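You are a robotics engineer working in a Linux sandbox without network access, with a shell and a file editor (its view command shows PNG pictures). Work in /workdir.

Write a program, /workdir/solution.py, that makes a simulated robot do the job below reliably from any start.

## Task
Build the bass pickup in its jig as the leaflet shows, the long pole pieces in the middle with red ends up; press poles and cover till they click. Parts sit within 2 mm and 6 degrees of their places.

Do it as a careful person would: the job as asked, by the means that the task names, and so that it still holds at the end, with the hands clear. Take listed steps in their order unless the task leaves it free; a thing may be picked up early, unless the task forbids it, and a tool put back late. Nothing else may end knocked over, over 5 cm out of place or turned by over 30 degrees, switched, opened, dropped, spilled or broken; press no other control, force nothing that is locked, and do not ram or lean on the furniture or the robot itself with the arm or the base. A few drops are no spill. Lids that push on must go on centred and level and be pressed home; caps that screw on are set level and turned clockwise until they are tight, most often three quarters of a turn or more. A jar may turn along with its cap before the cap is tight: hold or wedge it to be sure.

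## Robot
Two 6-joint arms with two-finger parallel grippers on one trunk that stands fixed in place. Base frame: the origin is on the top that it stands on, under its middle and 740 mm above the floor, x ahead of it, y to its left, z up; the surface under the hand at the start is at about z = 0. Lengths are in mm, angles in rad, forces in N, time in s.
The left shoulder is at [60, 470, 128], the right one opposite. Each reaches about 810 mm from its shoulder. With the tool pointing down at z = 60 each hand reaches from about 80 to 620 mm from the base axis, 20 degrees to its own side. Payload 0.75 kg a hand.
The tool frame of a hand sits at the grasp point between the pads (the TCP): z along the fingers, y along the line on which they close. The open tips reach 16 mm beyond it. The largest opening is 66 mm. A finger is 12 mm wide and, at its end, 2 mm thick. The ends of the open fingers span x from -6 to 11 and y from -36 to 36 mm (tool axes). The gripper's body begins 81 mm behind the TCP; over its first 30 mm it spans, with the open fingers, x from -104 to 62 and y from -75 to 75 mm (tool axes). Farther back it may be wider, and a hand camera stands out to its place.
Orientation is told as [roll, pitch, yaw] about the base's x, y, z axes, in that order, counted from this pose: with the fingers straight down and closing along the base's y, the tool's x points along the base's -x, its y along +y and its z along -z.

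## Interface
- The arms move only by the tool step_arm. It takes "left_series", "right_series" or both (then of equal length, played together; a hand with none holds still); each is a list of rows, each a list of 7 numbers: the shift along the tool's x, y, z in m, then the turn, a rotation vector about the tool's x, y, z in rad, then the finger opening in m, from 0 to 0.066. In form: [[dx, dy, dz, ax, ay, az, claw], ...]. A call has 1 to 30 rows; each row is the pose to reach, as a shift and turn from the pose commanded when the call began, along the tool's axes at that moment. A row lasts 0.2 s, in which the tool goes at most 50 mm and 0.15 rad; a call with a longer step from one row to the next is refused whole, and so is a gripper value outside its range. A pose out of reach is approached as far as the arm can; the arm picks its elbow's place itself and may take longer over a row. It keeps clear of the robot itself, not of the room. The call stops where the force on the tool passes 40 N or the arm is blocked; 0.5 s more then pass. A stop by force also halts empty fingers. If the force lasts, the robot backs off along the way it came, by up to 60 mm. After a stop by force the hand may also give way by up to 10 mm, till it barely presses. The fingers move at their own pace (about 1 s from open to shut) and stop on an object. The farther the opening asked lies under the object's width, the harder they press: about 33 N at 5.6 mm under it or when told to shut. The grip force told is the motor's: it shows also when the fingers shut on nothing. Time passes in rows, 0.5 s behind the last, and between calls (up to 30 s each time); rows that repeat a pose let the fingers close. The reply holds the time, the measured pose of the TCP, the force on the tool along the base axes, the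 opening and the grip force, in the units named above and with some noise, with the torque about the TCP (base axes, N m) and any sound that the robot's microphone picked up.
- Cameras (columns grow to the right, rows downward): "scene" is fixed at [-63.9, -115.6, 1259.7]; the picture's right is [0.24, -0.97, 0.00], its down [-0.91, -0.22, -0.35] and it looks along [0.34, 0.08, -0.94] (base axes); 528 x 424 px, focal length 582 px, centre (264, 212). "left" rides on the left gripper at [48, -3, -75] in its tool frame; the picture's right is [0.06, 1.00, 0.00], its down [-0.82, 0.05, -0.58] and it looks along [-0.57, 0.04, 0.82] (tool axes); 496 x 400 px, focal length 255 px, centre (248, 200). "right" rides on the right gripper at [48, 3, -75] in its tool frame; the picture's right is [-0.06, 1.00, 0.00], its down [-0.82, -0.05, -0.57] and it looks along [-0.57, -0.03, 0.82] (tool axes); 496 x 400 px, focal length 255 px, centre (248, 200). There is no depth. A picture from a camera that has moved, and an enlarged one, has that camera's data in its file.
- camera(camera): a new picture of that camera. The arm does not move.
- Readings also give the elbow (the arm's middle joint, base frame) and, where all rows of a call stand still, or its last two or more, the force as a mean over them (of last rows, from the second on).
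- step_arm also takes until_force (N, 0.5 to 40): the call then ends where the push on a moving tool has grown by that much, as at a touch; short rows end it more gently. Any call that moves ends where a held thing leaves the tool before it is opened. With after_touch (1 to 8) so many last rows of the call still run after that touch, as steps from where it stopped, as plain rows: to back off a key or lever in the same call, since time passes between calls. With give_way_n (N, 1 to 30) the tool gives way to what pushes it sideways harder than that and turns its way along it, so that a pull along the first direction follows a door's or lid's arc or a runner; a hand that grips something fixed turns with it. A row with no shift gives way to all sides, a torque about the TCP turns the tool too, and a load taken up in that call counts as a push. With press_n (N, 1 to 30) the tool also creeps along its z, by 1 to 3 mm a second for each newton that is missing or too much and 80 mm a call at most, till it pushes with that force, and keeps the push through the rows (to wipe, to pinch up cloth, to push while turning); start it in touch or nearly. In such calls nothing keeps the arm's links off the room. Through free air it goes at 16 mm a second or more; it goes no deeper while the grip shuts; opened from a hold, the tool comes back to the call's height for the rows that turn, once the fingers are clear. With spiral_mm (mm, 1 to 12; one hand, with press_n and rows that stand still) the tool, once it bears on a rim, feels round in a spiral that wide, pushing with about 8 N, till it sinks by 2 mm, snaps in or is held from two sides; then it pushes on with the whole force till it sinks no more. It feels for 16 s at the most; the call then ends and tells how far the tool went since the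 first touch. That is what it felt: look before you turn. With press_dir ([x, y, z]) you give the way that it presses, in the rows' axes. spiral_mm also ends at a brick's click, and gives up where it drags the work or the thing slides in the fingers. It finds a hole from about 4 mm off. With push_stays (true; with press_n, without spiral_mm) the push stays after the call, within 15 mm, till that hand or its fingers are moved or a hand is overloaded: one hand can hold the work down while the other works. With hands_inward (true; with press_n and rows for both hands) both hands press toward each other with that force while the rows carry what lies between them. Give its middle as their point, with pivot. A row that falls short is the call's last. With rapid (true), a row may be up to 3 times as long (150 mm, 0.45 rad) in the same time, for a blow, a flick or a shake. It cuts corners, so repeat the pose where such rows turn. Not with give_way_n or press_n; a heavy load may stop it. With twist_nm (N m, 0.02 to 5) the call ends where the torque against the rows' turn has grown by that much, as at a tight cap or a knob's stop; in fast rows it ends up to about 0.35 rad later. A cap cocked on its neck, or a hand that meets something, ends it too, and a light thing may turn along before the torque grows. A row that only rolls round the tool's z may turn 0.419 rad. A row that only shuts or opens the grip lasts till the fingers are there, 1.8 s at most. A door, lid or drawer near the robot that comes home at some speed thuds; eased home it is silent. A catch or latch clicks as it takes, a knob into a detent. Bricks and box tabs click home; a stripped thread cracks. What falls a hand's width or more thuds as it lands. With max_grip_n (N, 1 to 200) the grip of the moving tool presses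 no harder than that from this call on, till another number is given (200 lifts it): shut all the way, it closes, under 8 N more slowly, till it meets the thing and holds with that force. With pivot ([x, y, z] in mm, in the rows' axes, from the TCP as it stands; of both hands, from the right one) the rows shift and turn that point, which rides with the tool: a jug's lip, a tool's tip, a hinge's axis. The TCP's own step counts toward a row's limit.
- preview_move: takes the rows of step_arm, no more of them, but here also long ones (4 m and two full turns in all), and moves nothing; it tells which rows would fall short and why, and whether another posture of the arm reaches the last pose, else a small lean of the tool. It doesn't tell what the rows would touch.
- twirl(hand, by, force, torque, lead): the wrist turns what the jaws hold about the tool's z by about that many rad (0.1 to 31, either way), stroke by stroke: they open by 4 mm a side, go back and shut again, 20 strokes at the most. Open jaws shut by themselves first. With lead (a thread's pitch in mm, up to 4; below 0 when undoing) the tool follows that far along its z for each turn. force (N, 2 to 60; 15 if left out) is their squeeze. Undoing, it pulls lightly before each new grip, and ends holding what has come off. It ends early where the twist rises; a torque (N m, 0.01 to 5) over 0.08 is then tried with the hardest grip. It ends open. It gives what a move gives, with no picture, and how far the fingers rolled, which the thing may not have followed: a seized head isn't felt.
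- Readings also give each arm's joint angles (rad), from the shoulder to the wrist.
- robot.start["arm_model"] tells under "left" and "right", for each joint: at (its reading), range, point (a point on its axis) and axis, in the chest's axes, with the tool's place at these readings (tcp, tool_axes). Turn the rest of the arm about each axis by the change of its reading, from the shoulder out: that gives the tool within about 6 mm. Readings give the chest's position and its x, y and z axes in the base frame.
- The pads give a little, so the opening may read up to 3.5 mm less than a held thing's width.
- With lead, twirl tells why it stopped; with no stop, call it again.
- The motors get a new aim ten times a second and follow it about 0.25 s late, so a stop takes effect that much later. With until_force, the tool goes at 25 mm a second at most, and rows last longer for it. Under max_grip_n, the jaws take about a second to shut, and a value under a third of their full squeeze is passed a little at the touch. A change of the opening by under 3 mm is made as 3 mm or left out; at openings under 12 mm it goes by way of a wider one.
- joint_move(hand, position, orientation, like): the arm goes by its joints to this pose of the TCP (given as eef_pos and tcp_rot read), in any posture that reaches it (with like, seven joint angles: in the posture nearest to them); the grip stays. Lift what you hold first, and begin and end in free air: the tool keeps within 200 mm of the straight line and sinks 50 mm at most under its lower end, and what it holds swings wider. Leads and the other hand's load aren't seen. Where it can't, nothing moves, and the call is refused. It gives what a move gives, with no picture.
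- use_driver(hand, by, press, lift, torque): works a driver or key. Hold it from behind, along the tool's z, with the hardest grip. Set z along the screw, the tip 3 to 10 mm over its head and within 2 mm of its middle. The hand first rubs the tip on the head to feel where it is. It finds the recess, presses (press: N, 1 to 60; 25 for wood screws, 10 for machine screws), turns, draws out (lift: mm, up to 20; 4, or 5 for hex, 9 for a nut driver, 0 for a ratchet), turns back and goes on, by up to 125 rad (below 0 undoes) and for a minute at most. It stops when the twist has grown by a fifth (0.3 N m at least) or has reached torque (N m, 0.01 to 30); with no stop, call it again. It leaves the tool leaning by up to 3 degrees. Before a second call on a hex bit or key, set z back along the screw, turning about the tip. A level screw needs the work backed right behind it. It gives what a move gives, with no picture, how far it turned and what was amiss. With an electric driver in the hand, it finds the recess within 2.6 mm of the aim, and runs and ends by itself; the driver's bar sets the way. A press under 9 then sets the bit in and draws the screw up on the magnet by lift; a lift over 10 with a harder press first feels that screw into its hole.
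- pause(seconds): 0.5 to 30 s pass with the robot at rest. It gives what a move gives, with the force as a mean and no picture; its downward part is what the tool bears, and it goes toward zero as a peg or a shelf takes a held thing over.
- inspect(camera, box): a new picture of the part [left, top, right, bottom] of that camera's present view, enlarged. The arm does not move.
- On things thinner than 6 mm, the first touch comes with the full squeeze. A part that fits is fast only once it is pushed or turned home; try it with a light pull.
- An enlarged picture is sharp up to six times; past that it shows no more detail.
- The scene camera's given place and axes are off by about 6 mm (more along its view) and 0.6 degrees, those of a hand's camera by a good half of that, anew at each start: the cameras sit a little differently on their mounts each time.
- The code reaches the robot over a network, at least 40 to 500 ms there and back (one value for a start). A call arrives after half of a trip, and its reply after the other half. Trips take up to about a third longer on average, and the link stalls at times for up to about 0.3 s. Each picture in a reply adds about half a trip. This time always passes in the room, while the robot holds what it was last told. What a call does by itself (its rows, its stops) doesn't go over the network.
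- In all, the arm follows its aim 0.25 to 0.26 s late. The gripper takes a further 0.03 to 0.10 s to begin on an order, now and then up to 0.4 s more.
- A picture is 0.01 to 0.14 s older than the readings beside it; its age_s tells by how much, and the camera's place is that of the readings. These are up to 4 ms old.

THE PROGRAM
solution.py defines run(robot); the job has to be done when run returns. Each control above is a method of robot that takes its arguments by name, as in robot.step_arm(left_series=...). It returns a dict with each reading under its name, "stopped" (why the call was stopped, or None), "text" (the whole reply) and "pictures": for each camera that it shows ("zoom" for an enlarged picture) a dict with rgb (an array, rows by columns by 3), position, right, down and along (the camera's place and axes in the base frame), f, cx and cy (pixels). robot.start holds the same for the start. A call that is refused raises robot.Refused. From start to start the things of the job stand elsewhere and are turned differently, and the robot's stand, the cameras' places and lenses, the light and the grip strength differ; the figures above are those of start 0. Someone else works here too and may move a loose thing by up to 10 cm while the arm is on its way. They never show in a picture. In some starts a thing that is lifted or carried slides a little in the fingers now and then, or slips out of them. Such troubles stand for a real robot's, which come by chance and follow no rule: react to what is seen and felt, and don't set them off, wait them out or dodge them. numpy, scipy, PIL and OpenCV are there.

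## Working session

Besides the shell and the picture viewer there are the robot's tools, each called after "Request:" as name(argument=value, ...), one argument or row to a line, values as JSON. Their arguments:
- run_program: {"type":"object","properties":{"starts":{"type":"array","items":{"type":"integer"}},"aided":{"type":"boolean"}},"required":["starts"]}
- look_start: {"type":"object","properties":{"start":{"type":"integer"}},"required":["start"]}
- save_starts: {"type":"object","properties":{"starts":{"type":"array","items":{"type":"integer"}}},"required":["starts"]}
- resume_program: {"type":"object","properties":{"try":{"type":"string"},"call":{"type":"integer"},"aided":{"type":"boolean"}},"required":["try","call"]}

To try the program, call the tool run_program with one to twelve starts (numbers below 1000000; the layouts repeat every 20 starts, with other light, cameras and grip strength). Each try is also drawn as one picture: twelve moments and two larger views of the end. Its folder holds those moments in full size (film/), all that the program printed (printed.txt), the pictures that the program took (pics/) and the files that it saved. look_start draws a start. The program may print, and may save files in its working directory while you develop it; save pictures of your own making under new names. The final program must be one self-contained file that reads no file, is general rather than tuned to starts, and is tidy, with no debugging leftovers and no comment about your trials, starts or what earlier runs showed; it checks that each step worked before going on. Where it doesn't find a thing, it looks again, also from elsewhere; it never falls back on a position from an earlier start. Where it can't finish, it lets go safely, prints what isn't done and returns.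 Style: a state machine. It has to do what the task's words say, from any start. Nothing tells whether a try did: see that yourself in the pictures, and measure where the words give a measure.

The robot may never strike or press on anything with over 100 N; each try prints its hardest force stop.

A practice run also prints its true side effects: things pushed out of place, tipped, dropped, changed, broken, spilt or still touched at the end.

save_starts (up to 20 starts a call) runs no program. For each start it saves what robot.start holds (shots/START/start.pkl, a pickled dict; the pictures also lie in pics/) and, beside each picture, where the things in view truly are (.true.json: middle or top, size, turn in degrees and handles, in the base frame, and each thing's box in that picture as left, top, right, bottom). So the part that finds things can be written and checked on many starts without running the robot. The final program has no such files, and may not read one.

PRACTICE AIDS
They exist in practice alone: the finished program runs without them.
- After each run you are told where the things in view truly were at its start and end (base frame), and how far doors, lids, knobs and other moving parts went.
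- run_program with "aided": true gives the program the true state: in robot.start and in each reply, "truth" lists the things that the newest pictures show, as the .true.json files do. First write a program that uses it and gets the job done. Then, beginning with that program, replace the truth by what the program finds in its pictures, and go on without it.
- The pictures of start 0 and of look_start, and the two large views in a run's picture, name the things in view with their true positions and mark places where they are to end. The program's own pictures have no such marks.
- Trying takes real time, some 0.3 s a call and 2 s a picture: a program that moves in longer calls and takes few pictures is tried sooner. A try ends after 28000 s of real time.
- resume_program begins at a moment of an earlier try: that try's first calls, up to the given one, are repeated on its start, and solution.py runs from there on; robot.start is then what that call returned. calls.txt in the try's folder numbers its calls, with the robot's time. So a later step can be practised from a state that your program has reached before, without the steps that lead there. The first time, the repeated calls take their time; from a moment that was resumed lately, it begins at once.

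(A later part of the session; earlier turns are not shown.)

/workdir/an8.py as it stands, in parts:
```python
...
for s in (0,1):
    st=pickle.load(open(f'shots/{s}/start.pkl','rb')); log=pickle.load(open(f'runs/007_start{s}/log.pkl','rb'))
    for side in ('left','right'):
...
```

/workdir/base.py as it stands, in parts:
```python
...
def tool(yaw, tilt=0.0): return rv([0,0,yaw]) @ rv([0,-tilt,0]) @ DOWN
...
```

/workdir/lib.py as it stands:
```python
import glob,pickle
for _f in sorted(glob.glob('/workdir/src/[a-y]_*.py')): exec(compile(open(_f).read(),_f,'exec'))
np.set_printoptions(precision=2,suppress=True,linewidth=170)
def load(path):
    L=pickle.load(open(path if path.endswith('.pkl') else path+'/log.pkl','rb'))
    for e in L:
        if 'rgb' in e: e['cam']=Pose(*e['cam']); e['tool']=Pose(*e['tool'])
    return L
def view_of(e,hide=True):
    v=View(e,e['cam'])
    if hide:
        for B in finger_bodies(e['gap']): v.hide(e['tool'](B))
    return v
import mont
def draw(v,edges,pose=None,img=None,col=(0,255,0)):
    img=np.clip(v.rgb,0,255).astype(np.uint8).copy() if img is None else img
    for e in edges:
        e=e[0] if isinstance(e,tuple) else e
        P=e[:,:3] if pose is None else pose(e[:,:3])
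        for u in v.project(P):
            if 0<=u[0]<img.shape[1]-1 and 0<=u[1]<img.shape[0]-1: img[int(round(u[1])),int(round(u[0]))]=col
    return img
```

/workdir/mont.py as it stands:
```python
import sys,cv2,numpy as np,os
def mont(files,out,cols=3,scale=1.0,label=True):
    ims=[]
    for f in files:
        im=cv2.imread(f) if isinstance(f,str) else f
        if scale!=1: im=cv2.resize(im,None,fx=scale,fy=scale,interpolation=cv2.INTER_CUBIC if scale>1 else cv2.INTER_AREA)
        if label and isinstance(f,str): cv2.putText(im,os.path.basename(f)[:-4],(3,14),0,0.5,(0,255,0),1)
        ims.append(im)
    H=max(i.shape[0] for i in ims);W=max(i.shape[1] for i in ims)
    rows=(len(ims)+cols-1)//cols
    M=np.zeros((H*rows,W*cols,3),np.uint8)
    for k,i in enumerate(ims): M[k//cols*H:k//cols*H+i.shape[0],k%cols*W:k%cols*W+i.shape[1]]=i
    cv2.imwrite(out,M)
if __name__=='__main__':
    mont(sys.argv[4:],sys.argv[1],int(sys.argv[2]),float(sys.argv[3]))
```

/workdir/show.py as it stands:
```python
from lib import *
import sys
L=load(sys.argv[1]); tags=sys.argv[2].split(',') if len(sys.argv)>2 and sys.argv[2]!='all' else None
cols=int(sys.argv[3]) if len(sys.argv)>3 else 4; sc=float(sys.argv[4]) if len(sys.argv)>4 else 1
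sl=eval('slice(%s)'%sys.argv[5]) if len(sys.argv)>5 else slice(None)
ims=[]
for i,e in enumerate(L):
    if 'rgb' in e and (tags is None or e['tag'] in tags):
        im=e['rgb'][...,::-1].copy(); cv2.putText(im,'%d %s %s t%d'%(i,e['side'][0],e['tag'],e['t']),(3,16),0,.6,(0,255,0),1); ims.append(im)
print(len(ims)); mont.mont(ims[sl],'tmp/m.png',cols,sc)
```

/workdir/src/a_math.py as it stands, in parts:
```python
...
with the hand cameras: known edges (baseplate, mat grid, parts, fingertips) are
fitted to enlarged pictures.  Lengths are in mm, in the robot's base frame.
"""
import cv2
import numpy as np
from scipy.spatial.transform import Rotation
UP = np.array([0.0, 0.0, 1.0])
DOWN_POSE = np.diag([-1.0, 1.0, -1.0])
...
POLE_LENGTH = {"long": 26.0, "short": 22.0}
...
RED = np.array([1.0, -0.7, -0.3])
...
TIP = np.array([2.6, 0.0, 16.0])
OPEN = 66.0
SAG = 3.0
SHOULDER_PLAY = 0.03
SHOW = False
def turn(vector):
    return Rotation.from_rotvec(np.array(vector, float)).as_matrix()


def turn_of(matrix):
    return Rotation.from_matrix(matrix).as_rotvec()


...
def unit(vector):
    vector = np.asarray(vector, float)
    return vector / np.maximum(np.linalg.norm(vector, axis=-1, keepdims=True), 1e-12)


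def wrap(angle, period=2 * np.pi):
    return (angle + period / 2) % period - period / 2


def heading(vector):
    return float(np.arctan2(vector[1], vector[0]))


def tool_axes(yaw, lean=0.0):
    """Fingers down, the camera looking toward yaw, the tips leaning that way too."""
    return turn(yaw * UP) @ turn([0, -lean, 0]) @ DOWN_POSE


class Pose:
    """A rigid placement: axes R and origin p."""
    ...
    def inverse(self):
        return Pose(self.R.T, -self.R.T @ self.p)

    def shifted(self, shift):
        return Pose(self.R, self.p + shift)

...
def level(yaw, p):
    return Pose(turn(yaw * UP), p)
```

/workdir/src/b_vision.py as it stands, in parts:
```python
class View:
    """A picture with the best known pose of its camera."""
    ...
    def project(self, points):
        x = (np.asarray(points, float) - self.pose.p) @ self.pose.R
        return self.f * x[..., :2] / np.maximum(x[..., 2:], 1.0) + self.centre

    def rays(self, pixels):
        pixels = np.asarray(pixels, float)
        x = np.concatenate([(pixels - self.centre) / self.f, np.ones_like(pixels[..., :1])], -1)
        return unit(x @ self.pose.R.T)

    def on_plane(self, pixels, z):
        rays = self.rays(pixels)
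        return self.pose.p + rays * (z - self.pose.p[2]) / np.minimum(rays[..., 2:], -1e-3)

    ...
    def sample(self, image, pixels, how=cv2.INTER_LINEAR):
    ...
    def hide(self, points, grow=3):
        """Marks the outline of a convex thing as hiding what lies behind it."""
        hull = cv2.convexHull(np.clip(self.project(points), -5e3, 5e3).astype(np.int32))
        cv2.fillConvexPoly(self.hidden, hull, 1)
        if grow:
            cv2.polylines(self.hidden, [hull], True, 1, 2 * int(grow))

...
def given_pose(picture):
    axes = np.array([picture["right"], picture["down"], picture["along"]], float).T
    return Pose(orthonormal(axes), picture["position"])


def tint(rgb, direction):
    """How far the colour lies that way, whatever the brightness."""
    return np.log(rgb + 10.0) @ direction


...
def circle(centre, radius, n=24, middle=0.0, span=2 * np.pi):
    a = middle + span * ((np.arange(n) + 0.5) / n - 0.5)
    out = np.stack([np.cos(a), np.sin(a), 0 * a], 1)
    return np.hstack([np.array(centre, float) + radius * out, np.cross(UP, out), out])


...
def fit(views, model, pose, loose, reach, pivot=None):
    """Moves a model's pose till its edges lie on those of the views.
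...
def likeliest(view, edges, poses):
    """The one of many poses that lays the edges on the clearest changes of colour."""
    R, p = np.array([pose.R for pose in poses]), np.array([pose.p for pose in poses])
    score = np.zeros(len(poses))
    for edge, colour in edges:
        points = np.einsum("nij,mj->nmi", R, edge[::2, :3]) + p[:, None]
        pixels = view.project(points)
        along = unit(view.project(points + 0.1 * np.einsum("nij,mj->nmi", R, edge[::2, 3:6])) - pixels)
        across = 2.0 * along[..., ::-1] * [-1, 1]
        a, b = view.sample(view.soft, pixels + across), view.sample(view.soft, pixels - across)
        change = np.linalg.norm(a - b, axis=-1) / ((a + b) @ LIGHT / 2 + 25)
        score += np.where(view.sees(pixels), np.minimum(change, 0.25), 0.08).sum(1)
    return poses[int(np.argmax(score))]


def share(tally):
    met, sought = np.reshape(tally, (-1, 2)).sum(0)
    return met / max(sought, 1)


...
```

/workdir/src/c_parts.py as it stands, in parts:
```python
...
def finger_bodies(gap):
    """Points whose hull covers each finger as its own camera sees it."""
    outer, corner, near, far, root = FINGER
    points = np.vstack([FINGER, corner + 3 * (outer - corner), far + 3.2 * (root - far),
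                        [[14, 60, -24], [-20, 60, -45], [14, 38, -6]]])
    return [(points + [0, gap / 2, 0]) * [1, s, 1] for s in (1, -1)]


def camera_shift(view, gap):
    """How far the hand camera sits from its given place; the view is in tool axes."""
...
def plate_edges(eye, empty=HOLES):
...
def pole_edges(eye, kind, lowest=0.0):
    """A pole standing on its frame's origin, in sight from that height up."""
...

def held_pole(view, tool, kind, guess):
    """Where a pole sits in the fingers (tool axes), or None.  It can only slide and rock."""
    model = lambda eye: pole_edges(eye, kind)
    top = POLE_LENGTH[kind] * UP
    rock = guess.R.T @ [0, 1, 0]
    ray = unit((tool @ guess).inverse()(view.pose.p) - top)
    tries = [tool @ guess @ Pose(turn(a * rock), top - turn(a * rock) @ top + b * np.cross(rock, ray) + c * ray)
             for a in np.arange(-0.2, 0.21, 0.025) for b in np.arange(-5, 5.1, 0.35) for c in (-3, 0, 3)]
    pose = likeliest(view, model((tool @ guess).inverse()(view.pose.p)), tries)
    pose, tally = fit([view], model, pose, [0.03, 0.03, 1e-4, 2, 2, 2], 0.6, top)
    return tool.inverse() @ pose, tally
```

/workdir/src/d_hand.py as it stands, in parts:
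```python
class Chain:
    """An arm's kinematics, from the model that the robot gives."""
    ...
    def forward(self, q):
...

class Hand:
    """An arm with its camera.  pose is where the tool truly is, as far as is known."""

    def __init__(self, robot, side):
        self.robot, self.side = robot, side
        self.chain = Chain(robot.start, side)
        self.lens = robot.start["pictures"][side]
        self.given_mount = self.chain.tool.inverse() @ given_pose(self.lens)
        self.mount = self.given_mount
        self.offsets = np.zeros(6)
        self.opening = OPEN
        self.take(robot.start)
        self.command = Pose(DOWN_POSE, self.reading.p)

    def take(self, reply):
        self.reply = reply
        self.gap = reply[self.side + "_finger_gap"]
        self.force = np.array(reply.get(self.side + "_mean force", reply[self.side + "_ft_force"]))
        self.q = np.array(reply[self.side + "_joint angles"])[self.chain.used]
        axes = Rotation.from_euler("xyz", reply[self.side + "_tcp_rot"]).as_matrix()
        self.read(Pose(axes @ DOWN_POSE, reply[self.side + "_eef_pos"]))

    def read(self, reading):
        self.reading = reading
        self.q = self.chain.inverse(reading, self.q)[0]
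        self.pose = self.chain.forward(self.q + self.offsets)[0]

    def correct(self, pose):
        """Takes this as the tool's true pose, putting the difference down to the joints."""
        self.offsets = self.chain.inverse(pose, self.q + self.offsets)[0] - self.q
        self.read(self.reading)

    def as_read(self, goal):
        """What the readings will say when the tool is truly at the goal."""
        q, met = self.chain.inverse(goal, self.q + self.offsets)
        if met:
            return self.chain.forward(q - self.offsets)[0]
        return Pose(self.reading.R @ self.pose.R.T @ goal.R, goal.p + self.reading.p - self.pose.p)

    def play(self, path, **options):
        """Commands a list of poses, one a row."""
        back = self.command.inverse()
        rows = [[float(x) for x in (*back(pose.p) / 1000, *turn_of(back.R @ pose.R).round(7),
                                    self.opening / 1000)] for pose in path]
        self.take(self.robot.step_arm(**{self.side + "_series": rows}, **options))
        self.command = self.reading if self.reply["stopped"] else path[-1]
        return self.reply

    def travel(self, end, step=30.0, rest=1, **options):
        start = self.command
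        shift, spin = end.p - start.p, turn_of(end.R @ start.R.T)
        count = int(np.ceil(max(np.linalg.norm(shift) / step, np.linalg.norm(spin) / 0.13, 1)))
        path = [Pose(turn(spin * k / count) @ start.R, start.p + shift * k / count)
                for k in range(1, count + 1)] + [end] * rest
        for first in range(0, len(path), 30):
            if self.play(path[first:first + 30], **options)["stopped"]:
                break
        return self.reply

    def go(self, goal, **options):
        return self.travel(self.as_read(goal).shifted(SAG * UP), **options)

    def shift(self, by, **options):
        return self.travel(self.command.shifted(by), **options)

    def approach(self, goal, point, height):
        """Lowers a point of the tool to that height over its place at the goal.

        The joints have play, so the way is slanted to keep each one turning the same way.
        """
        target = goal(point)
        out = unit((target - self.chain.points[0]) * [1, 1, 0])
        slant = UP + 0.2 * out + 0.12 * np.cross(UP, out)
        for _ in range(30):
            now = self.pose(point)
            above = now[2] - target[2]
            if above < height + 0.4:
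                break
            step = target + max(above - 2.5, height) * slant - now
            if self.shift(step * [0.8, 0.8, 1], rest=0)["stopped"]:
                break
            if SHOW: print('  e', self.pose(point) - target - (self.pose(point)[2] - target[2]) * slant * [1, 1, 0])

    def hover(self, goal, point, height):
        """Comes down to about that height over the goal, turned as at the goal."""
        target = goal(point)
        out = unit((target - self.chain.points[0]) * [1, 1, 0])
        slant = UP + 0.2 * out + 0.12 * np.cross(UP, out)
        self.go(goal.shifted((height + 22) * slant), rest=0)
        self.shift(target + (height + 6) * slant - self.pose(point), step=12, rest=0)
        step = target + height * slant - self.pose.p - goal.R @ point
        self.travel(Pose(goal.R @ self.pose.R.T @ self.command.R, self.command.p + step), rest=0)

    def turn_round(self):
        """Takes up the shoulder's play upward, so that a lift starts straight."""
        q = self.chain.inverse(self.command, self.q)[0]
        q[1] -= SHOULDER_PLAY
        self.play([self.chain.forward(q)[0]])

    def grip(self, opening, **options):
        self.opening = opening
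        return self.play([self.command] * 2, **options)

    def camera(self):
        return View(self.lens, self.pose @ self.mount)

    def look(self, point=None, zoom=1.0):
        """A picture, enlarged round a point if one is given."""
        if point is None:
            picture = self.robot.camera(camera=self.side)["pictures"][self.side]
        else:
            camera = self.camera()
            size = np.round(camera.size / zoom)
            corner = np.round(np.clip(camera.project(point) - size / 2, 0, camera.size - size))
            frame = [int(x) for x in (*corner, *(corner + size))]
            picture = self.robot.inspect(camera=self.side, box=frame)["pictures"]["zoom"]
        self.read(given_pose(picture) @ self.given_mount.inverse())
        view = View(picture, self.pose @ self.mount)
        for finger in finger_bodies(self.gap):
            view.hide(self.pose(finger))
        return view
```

```bash
cd /workdir && head -36 runs/010_start0/printed.txt | cut -c1-170;  python3 show.py runs/010_start0 near,in,pressed,after 4 0.8
```

```text
 fix [ 2.08  1.78 -7.27] [-1.89  0.57 -0.18] [[123, 132], [130, 130], [467, 484]]
[ 0.17  4.54 -0.05] 0.9340659340659341
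 fix [-4.76 -1.72 -0.06] [-0.03  0.15 -0.19] [[113, 132], [131, 131], [354, 404]]
POLE 0 0
 fix [ 1.45 -1.09  0.75] [-0.01  0.08 -0.16] [[0, 0], [0, 0], [154, 176]]
pole [380.34 122.55  11.82] [19 16 24 26]
at [ 0.06 -0.73  0.22]
gap 8.0 lean 25.1000231038063 [11.71  0.   27.94] [-0.12  0.22 -0.  ]
[-0.6   0.72 -0.13] [-1.08  1.17  0.36] [-1.44  1.03  4.16] [-1.54  0.51  6.66] [-1.14  0.33  9.15] [-0.59 -0.04 11.85] 
held 23.86457620467281 [13.05 -0.1  31.02] [17 16 16 36 24]
 fix [-0.94  0.66 -0.35] [-0.    0.    0.05] [[72, 81], [100, 106], [233, 261]]
  e [ 0.68  0.58 18.51]
  e [ 0.32 -0.47 18.22]
  e [ 0.31  0.34 13.61]
  e [ 0.19  0.78 10.11]
  e [0.23 0.02 9.31]
  e [0.12 0.46 7.31]
 fix [-0.38  0.07 -0.1 ] [ 0.02 -0.09  0.06] [[56, 60], [112, 122], [45, 47]]
  e [-0.23 -0.33  6.72]
  e [-0.35 -0.1   3.82]
  e [-0.11  0.27  0.73]
[ 0.07 -0.07  0.43] [ 3.1 -3.6  3.2] []
[ 0.37 -0.63  0.43] [ 2.8 -4.7  4.1] []
[ 0.38 -0.62 -0.27] [ 4.  -4.3  6.3] []
[ 0.47 -1.56 -0.45] [  5.5 -11.3   9.7] []
opened [ 0.83 -1.44 -0.46]
[([424.0, 165.0, 25.0], 0), ([330.0, -52.0, 37.0], 90), ([424.0, 123.0, 25.0], 0)] [([345.0, -50.0, 29.0], 0)]
POLE 1 1
 fix [ 2.71 -1.55  0.88] [ 0.04  0.21 -0.16] [[25, 84], [0, 0], [164, 207]]
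pole [334.97 164.96  11.79] [19 16 24 27]
at [ 0.18 -0.07 -0.31]
gap 8.0 lean 24.410922837127146 [10.3  0.  27.9] [-0.21 -0.48  0.22]
[-0.37 -0.51  1.42] [-0.53  0.48  3.21] [-0.43  0.7   5.62] [-1.32  1.34  8.43] [ 0.43  0.81 12.  ] 
held 24.77598310927537 [10.68 -0.05 28.31] [20 16 15 21 23]
 fix [-2.11  0.31  0.24] [-0.27 -0.09  0.01] [[74, 83], [76, 85], [250, 257]]
 fix [ 0.    0.07 -0.36] [-0.06  0.01 -0.07] [[61, 65], [71, 89], [45, 47]]
10
```

View /workdir/tmp/m.png

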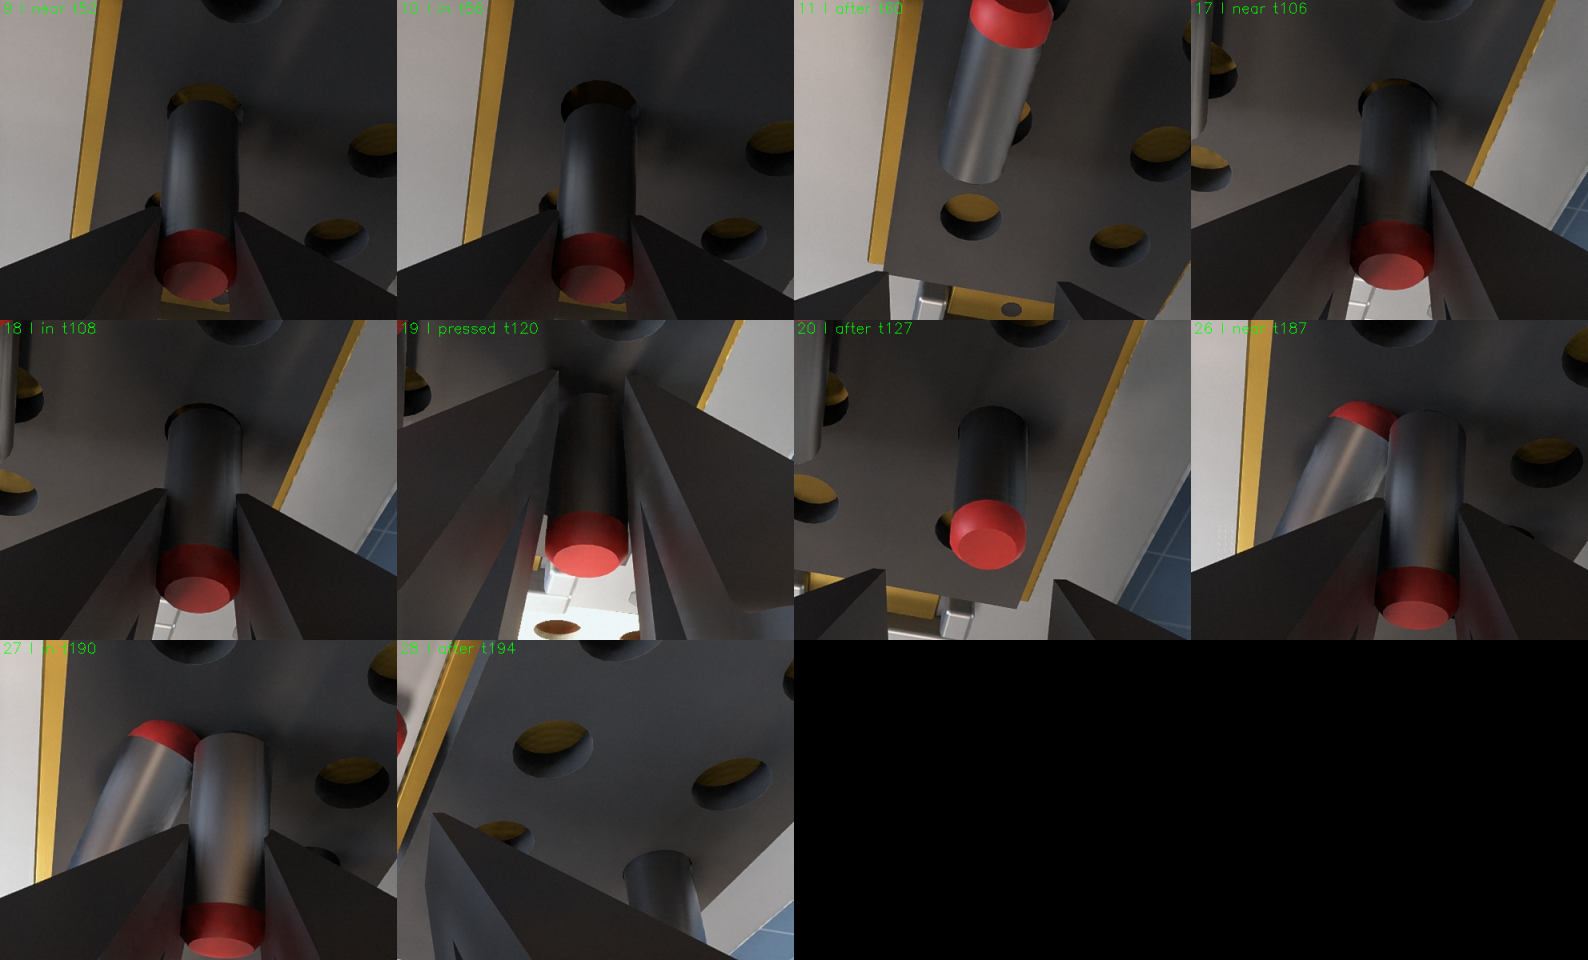

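```bash
cd /workdir && cat > an12.py <<'E'
from lib import *
L=load('runs/010_start0')
A=tool_axes(np.radians(-80),np.radians(24)); board=level(0,[345,-50,0]); ims=[]
for i,e in enumerate(L):
    if e['tag'] in('held','near','in') or (e['tag']=='over' and e['f']>400):
        g=Pose(A.T,[12,0,29.5]); v=view_of(e)
        h,tal=held_pole(v,e['tool'],'long',g); print(i,e['tag'],h.p,h([0,0,26]),round(np.degrees(np.arctan2(h.R[0,2],-h.R[2,2])),1),tal[:,0],'w',(e['tool']@h).p,end=' ')
        if e['tag']!='held':
            v.hide((e['tool']@h)(np.vstack([circle([0,0,0],5)[:,:3],circle([0,0,26],5)[:,:3]])))
            P,t=fit([v],plate_edges,board,[.003]*3+[2,2,.5],1.5,[0,0,32]); print('plate',P([0,0,32])-board([0,0,32]),t[:,0],end='')
            if i<19: ims.append(draw(v,pole_edges((e['tool']@h).inverse()(v.pose.p),'long'),e['tool']@h,draw(v,plate_edges(board.inverse()(v.pose.p)),board),(255,255,0))[...,::-1])
        print()
mont.mont(ims,'tmp/m.png',3,1.3)
E
python3 an12.py
```

```text
6 held [13.04 -0.09 31.06] [ 2.51 -0.04  7.28] -23.9 [17 16 16 36 23] w [381.62 118.99  61.1 ] 
8 over [12.86 -0.27 31.77] [ 2.13 -0.05  8.09] -24.4 [15 14 14 27 19] w [334.15 -61.26  39.  ] plate [ 0.33 -0.1   0.08] [ 56 105]
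9 near [13.06 -0.14 31.03] [ 2.54 -0.01  7.26] -23.9 [17 16 16 22 24] w [332.5  -59.81  33.42] plate [-0.11  0.41  0.46] [16 24]
10 in [13.1  -0.16 30.96] [ 2.56 -0.01  7.2 ] -23.9 [17 13 16 23 22] w [332.93 -61.79  32.26] plate [-0.29  0.13  0.28] [17 26]
14 held [10.67 -0.05 28.33] [-0.23 -0.01  4.73] -24.8 [20 16 14 21 23] w [334.25 162.07  62.27] 
16 over [10.53 -0.07 28.84] [-0.53 -0.04  5.31] -25.2 [16 16 14 18 23] w [358.65 -61.95  40.42] plate [ 0.   -0.07  0.33] [61 76]
17 near [10.74 -0.09 28.22] [-0.12 -0.01  4.59] -24.7 [20 16 14 21 23] w [357.97 -59.56  31.1 ] plate [-0.02  0.53 -0.1 ] [15 10]
18 in [11.42 -0.02 27.42] [0.27 0.01 3.93] -25.4 [20 16 14 21  8] w [358.27 -59.41  31.47] plate [ 0.47 -0.16  0.07] [14 10]
23 held [11.18 -0.08 27.66] [ 0.08 -0.02  4.15] -25.3 [20 16 14 24 23] w [425.37 120.65  63.71] 
25 over [11.24 -0.17 27.64] [0.02 0.02 4.18] -25.5 [16 16 13 19 24] w [334.67 -41.82  41.07] plate [ 0.17 -0.31  0.14] [51 60]
26 near [13.18  0.22 25.26] [-0.74 -0.08  3.3 ] -32.4 [20 16 14 23 15] w [336.08 -37.52  34.38] plate [-1.29 -1.3   0.01] [0 5]
27 in [14.99  0.19 22.88] [-1.05 -0.06  2.42] -38.1 [20  3  8 24 23] w [335.89 -37.76  34.43] plate [ 0.69 -0.46 -0.05] [1 2]
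```

View /workdir/tmp/m.png

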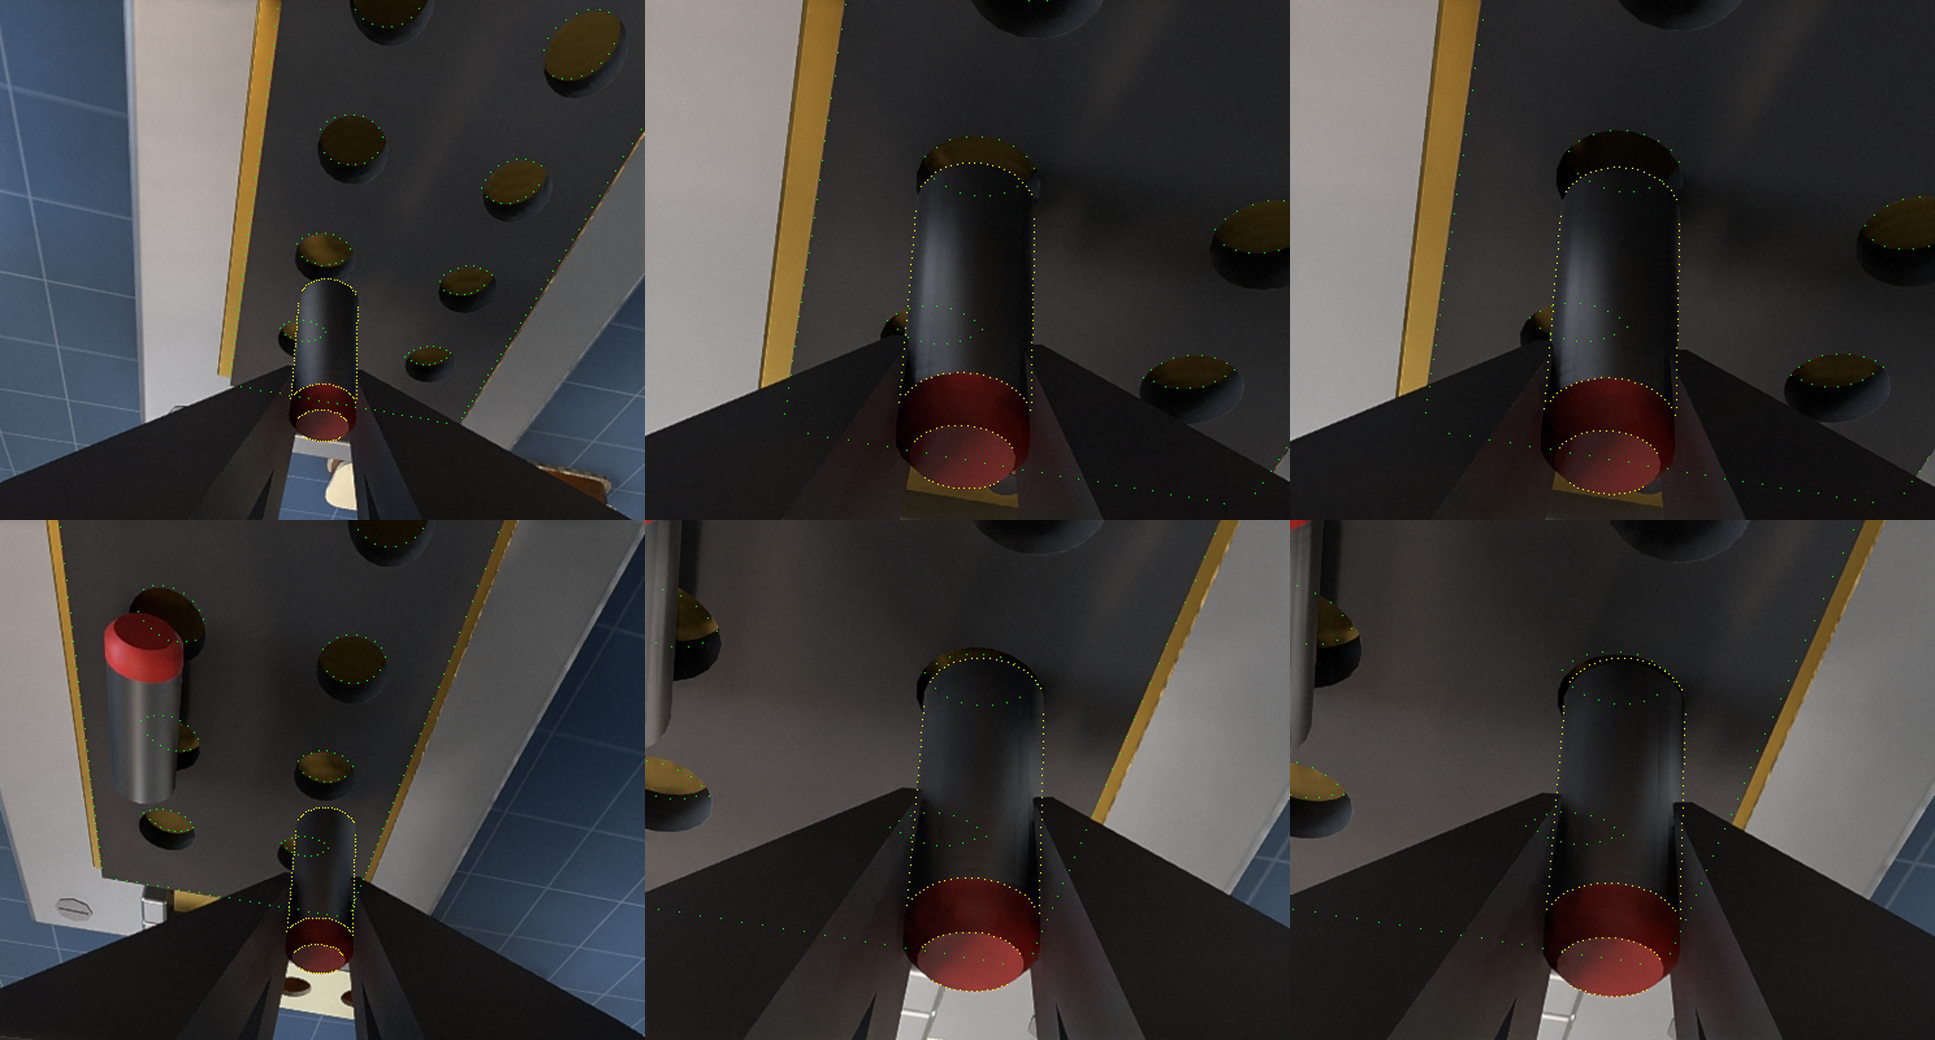

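```bash
cd /workdir
python3 - <<'E'
s=open('src/d_hand.py').read()
s=s[:s.index('class Hand')]
s+='''class Hand:
    """An arm with its camera.  pose is where the tool truly is, as far as is known."""

    def __init__(self, robot, side):
        self.robot, self.side = robot, side
        self.chain = Chain(robot.start, side)
        self.shoulder = self.chain.points[0]
        self.lens = robot.start["pictures"][side]
        self.given_mount = self.chain.tool.inverse() @ given_pose(self.lens)
        self.mount = self.given_mount
        self.offsets = np.zeros(6)
        self.opening = OPEN
        self.clicks = 0
        self.take(robot.start)
        self.command = Pose(DOWN_POSE, self.reading.p)

    # Readings

    def take(self, reply):
        self.reply = reply
        self.gap = reply[self.side + "_finger_gap"]
        self.force = np.array(reply[self.side + "_ft_force"])
        self.clicks += bool(re.search(r"heard:.*(snap|click)", reply.get("text", "")))
        self.q = np.array(reply[self.side + "_joint angles"])[self.chain.used]
        axes = Rotation.from_euler("xyz", reply[self.side + "_tcp_rot"]).as_matrix()
        self.read(Pose(axes @ DOWN_POSE, reply[self.side + "_eef_pos"]))

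    def read(self, reading):
        self.reading = reading
        self.q = self.chain.inverse(reading, self.q)[0]
        self.pose = self.chain.forward(self.q + self.offsets)[0]

    def correct(self, pose):
        """Takes this as the tool's true pose, putting the difference down to the joints."""
        self.offsets = self.chain.inverse(pose, self.q + self.offsets)[0] - self.q
        self.read(self.reading)

    # Reach

    def outward(self, point):
        return unit((point - self.shoulder) * [1, 1, 0])

    def swing(self, pose):
        """The tool's yaw, counted on from straight out of the shoulder."""
        out = heading(self.outward(pose.p))
        return out + wrap(heading(np.cross(pose.R[:, 1], UP)) - out)

    def solve(self, goal):
        """The true joint angles at a goal, or None where it is out of reach."""
        out = heading(self.outward(goal.p))
        seed = self.chain.home.copy()
        seed[0] += out - heading(self.outward(self.chain.tool.p))
        seed[5] += out - self.swing(goal) - heading(self.outward(self.chain.tool.p))
        q, met = self.chain.inverse(goal, seed)
        inside = np.all(np.abs(q - self.offsets - self.chain.range.mean(1))
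                        < np.ptp(self.chain.range, axis=1) / 2 - 0.08)
        return q if met and inside else None

    def reaches(self, goal, above=55.0):
        spare = 8 * self.outward(goal.p)
        return all(self.solve(goal.shifted(spare + z * UP)) is not None for z in (0, above))

    def as_read(self, goal):
        """What the readings will say when the tool is truly at the goal."""
        q = self.solve(goal)
        if q is not None:
            return self.chain.forward(q - self.offsets)[0]
        return Pose(self.reading.R @ self.pose.R.T @ goal.R, goal.p + self.reading.p - self.pose.p)

    # Moves

    def play(self, path, **options):
        """Commands a list of poses, one a row.  Tells whether it ran to its end."""
        back = self.command.inverse()
        rows = [[float(x) for x in (*back(pose.p) / 1000, *turn_of(back.R @ pose.R).round(7),
                                    self.opening / 1000)] for pose in path]
        self.take(self.robot.step_arm(**{self.side + "_series": rows}, **options))
        self.command = self.reading if self.reply["stopped"] else path[-1]
        return not self.reply["stopped"]

    def travel(self, end, step=30.0, rest=0, **options):
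        start = self.command
        yaw = (self.swing(end) - self.swing(start)) * UP
        tilt, shift = turn_of(end.R @ (turn(yaw) @ start.R).T), end.p - start.p
        angle = np.linalg.norm(yaw) + np.linalg.norm(tilt)
        count = int(np.ceil(max(np.linalg.norm(shift) / step, angle / 0.14, 1)))
        path = [Pose(turn(s * tilt) @ turn(s * yaw) @ start.R, start.p + s * shift)
                for s in np.arange(1, count + 1) / count] + [end] * rest
        return all(self.play(path[k:k + 30], **options) for k in range(0, len(path), 30))

    def shift(self, by, **options):
        return self.travel(self.command.shifted(by), **options)

    def go(self, goal, **options):
        return self.travel(self.as_read(goal).shifted(SAG * UP), **options)

    def grip(self, opening, **options):
        self.opening = opening
        self.play([self.command] * 2, **options)

    def slant(self, point):
        """The way down.  The joints have play, so it is slanted to keep each turning one way."""
        out = self.outward(point)
        return UP + 0.2 * out + 0.12 * np.cross(UP, out)

    def hover(self, goal, point, height):
        """Brings a point of the tool to about that height over its place at the goal."""
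        target = goal(point)
        self.go(goal.shifted((height + 26) * self.slant(target)))
        self.shift(target + (height + 6) * self.slant(target) - self.pose(point), step=12)
        step = target + height * self.slant(target) - self.pose.p - goal.R @ point
        self.travel(Pose(goal.R @ self.pose.R.T @ self.command.R, self.command.p + step))

    def miss(self, target, point):
        """How far the point is off its way down to the target, and how high over it."""
        height = self.pose(point)[2] - target[2]
        return (self.pose(point) - target - height * self.slant(target))[:2], height

    def lower(self, target, point, height, step=2.5):
        """Lowers the point along its way to that height over the target, in short steps."""
        stalled = 0
        while stalled < 4:
            aside, above = self.miss(target, point)
            if above < height + 0.5:
                return True
            drop = min(step, above - height + 0.3)
            if not self.shift(-drop * self.slant(target) - np.r_[0.8 * aside, 0]):
                break
            stalled = stalled + 1 if above - self.miss(target, point)[1] < 0.25 * drop else 0
            if SHOW: print('  e', *self.miss(target, point))
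        return False

    def lift(self, height, straight=0.0):
        """Raises the tool, the first stretch dead straight."""
        start = self.pose.p.copy()
        q = self.chain.inverse(self.command, self.q)[0]
        q[1] -= SHOULDER_PLAY
        self.play([self.chain.forward(q)[0]])
        for _ in range(int(straight)):
            moved = self.pose.p - start
            if moved[2] > straight:
                break
            self.shift(3 * UP - 0.7 * moved * [1, 1, 0])
        self.shift((start + height * UP - self.pose.p) * [0.7, 0.7, 1], step=15)

    # Pictures

    def look(self, point=None, zoom=1.0):
        """A picture, enlarged round a point if one is given."""
        if point is None:
            picture = self.robot.camera(camera=self.side)["pictures"][self.side]
        else:
            camera = View(self.lens, self.pose @ self.mount)
            size = np.round(camera.size / zoom)
            corner = np.round(np.clip(camera.project(point) - size / 2, 0, camera.size - size))
            frame = [int(x) for x in (*corner, *(corner + size))]
            picture = self.robot.inspect(camera=self.side, box=frame)["pictures"]["zoom"]
        self.read(given_pose(picture) @ self.given_mount.inverse())
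        view = View(picture, self.pose @ self.mount)
        for finger in finger_bodies(self.gap):
            view.hide(self.pose(finger))
        return view

    def face(self, point, distance, yaw=None, lean=-0.15):
        """Goes where the camera has the point in its free view, leaning as little as it can."""
        yaw = heading(self.outward(point)) if yaw is None else yaw
        for lean in np.arange(lean, 0.9, 0.07):
            axes = tool_axes(yaw, lean)
            goal = Pose(axes, point - axes @ (self.mount.p + distance * FREE_VIEW))
            if self.reaches(goal, 10):
                self.opening = OPEN
                return self.go(goal, rest=2)
        return False

    def find_own_camera(self):
        """Sets the camera's place on the hand from how it sees the open fingertips."""
        view = self.look(self.pose(TIP), 2)
        view.pose, view.hidden = self.given_mount, 0 * view.hidden
        shift, met = camera_shift(view, self.gap)
        if met > 0.7:
            self.mount = self.given_mount.shifted(shift)
        return met > 0.7
'''
open('src/d_hand.py','w').write(s)
s=open('src/a_math.py').read()
s=s.replace("import cv2\n","import re\n\nimport cv2\n").replace("OPEN = 66.0\n","FREE_VIEW = np.array([-0.22, 0.0, 0.975])\nOPEN = 66.0\n")
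open('src/a_math.py','w').write(s)
s=open('src/c_parts.py').read()
s=s[:s.index('def held_pole')]
s+='''def held_pole(view, tool, kind, guess):
    """Where a pole sits in the fingers (tool axes), or None.  It can only slide and rock."""
    model = lambda eye: pole_edges(eye, kind)
    top, start = POLE_LENGTH[kind] * UP, tool @ guess
    rock, ray = guess.R.T @ [0, 1, 0], unit(start.inverse()(view.pose.p) - top)
    tries = [start @ Pose(turn(a * rock), top - turn(a * rock) @ top + b * np.cross(rock, ray) + c * ray)
             for a in np.arange(-0.2, 0.21, 0.025) for b in np.arange(-5, 5.1, 0.35) for c in (-4, 0, 4)]
    pose = likeliest(view, model(start.inverse()(view.pose.p)), tries)[0]
    pose, tally = fit([view], model, pose, [0.03, 0.03, 1e-4, 2, 2, 2], 0.6, top)
    if SHOW or share(tally) < 0.8: print('  held tally', tally.tolist())
    return tool.inverse() @ pose if share(tally) > 0.65 and tally[-1, 0] >= 8 else None


def is_red(view, point):
    return tint(view.sample(view.soft, view.project(point)), RED) > 0.55


def standing_pole(view, kind, foot, doubt, lowest=10.0, loose=(0.003, 0.3)):
    """An upright pole of that kind with its foot near a place, or None."""
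    model = lambda eye: pole_edges(eye, kind, lowest)
    top, steps = POLE_LENGTH[kind] * UP, np.arange(-doubt, doubt + 0.1, 0.35)
    tries = [Pose(p=foot + [x, y, 0]) for x in steps for y in steps]
    pose = likeliest(view, model(view.pose.p - foot), tries)[0]
    pose, tally = fit([view], model, pose, [loose[0], loose[0], 1e-4, 2, 2, loose[1]], 0.6, top)
    if SHOW or share(tally[:3]) < 0.8: print('  standing tally', tally.tolist())
    clear = share(tally[:3]) > 0.7 and tally[:3, 0].sum() >= 30
    return pose if clear and is_red(view, pose(top)) == (kind == "long") else None


def small_things(view, z):
    """Pole-sized patches that differ in hue from their surroundings: (place, redness) each."""
    scale = view.scale(view.on_plane(view.size * [0.5, 0.25], z))
    ground = cv2.medianBlur(np.clip(view.soft, 0, 255).astype(np.uint8), 2 * int(18 * scale) + 1)
    change = np.log(view.soft + 10) - np.log(ground + 10.0)
    hue = np.linalg.norm(change - change.mean(2, keepdims=True), axis=2)
    mask = ((hue > 0.17) & (view.hidden == 0)).astype(np.uint8)
    mask = cv2.morphologyEx(mask, cv2.MORPH_OPEN, np.ones((int(2 * scale) + 1,) * 2, np.uint8))
    count, labels, stats, middles = cv2.connectedComponentsWithStats(mask)
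    things = []
    for k in range(1, count):
        place = view.on_plane(middles[k], z)
        size = stats[k, 2:] / view.scale(place) ** np.array([1, 1, 2])
        if 18 < size[2] < 420 and size[:2].max() < 40 and view.rays(middles[k])[2] < -0.5:
            things.append((middles[k], np.percentile(tint(view.soft[labels == k], RED), 85), size[2]))
    return things
'''
open('src/c_parts.py','w').write(s)
s=open('src/b_vision.py').read()
s=s.replace('''"""The one of many poses that lays the edges on the clearest changes of colour."""''','''"""The one of many poses that lays the edges on the clearest changes of colour; its score."""''')
s=s.replace("    return poses[int(np.argmax(score))]\n","    return poses[int(np.argmax(score))], score.max() / sum(len(edge[::2]) for edge, _ in edges)\n")
open('src/b_vision.py','w').write(s)
E
cat > an13.py <<'E'
from lib import *
ims=[]
for s in (0,3,7,11,14,17):
    st=pickle.load(open(f'shots/{s}/start.pkl','rb')); v=View(st['pictures']['left']); K=Chain(st,'left')
    for B in finger_bodies(66): v.hide(K.tool(B))
    im=v.rgb.astype(np.uint8)[...,::-1].copy()
    for m,r,a in small_things(v,30): cv2.circle(im,tuple(int(x) for x in m),10,(0,255,0)); cv2.putText(im,'%.1f %d'%(r,a),(int(m[0])+8,int(m[1])),0,.35,(0,255,255))
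    ims.append(im[:260])
mont.mont(ims,'tmp/m.png',3,1.3)
class Rb: start=st
for side in('left','right'):
    h=Hand(Rb,side); print(h.shoulder,h.chain.range.T,h.chain.home)
h=Hand(Rb,'left')
for p in((357.5,-78.5,52),(307.5,-128.5,52)):
    for yaw in(-75,-85,-90): print(p,yaw,min(l for l in range(10,50) if h.reaches(Pose(tool_axes(np.radians(yaw),np.radians(l)),p))))
E
python3 an13.py
```

```text
[ 60.09 469.89  80.1 ] [[-3.05 -1.82  0.03 -3.05 -1.83 -3.05]
 [ 3.05  1.22  3.11  3.05  2.2   3.05]] [0.89 0.21 1.28 0.   1.67 0.88]
[  59.91 -470.11   80.1 ] [[-3.05 -1.82  0.03 -3.05 -1.83 -3.05]
 [ 3.05  1.22  3.11  3.05  2.2   3.05]] [1.05 0.32 1.   0.   1.84 1.05]
(357.5, -78.5, 52) -75 16
(357.5, -78.5, 52) -85 17
(357.5, -78.5, 52) -90 17
(307.5, -128.5, 52) -75 22
(307.5, -128.5, 52) -85 23
(307.5, -128.5, 52) -90 24
```

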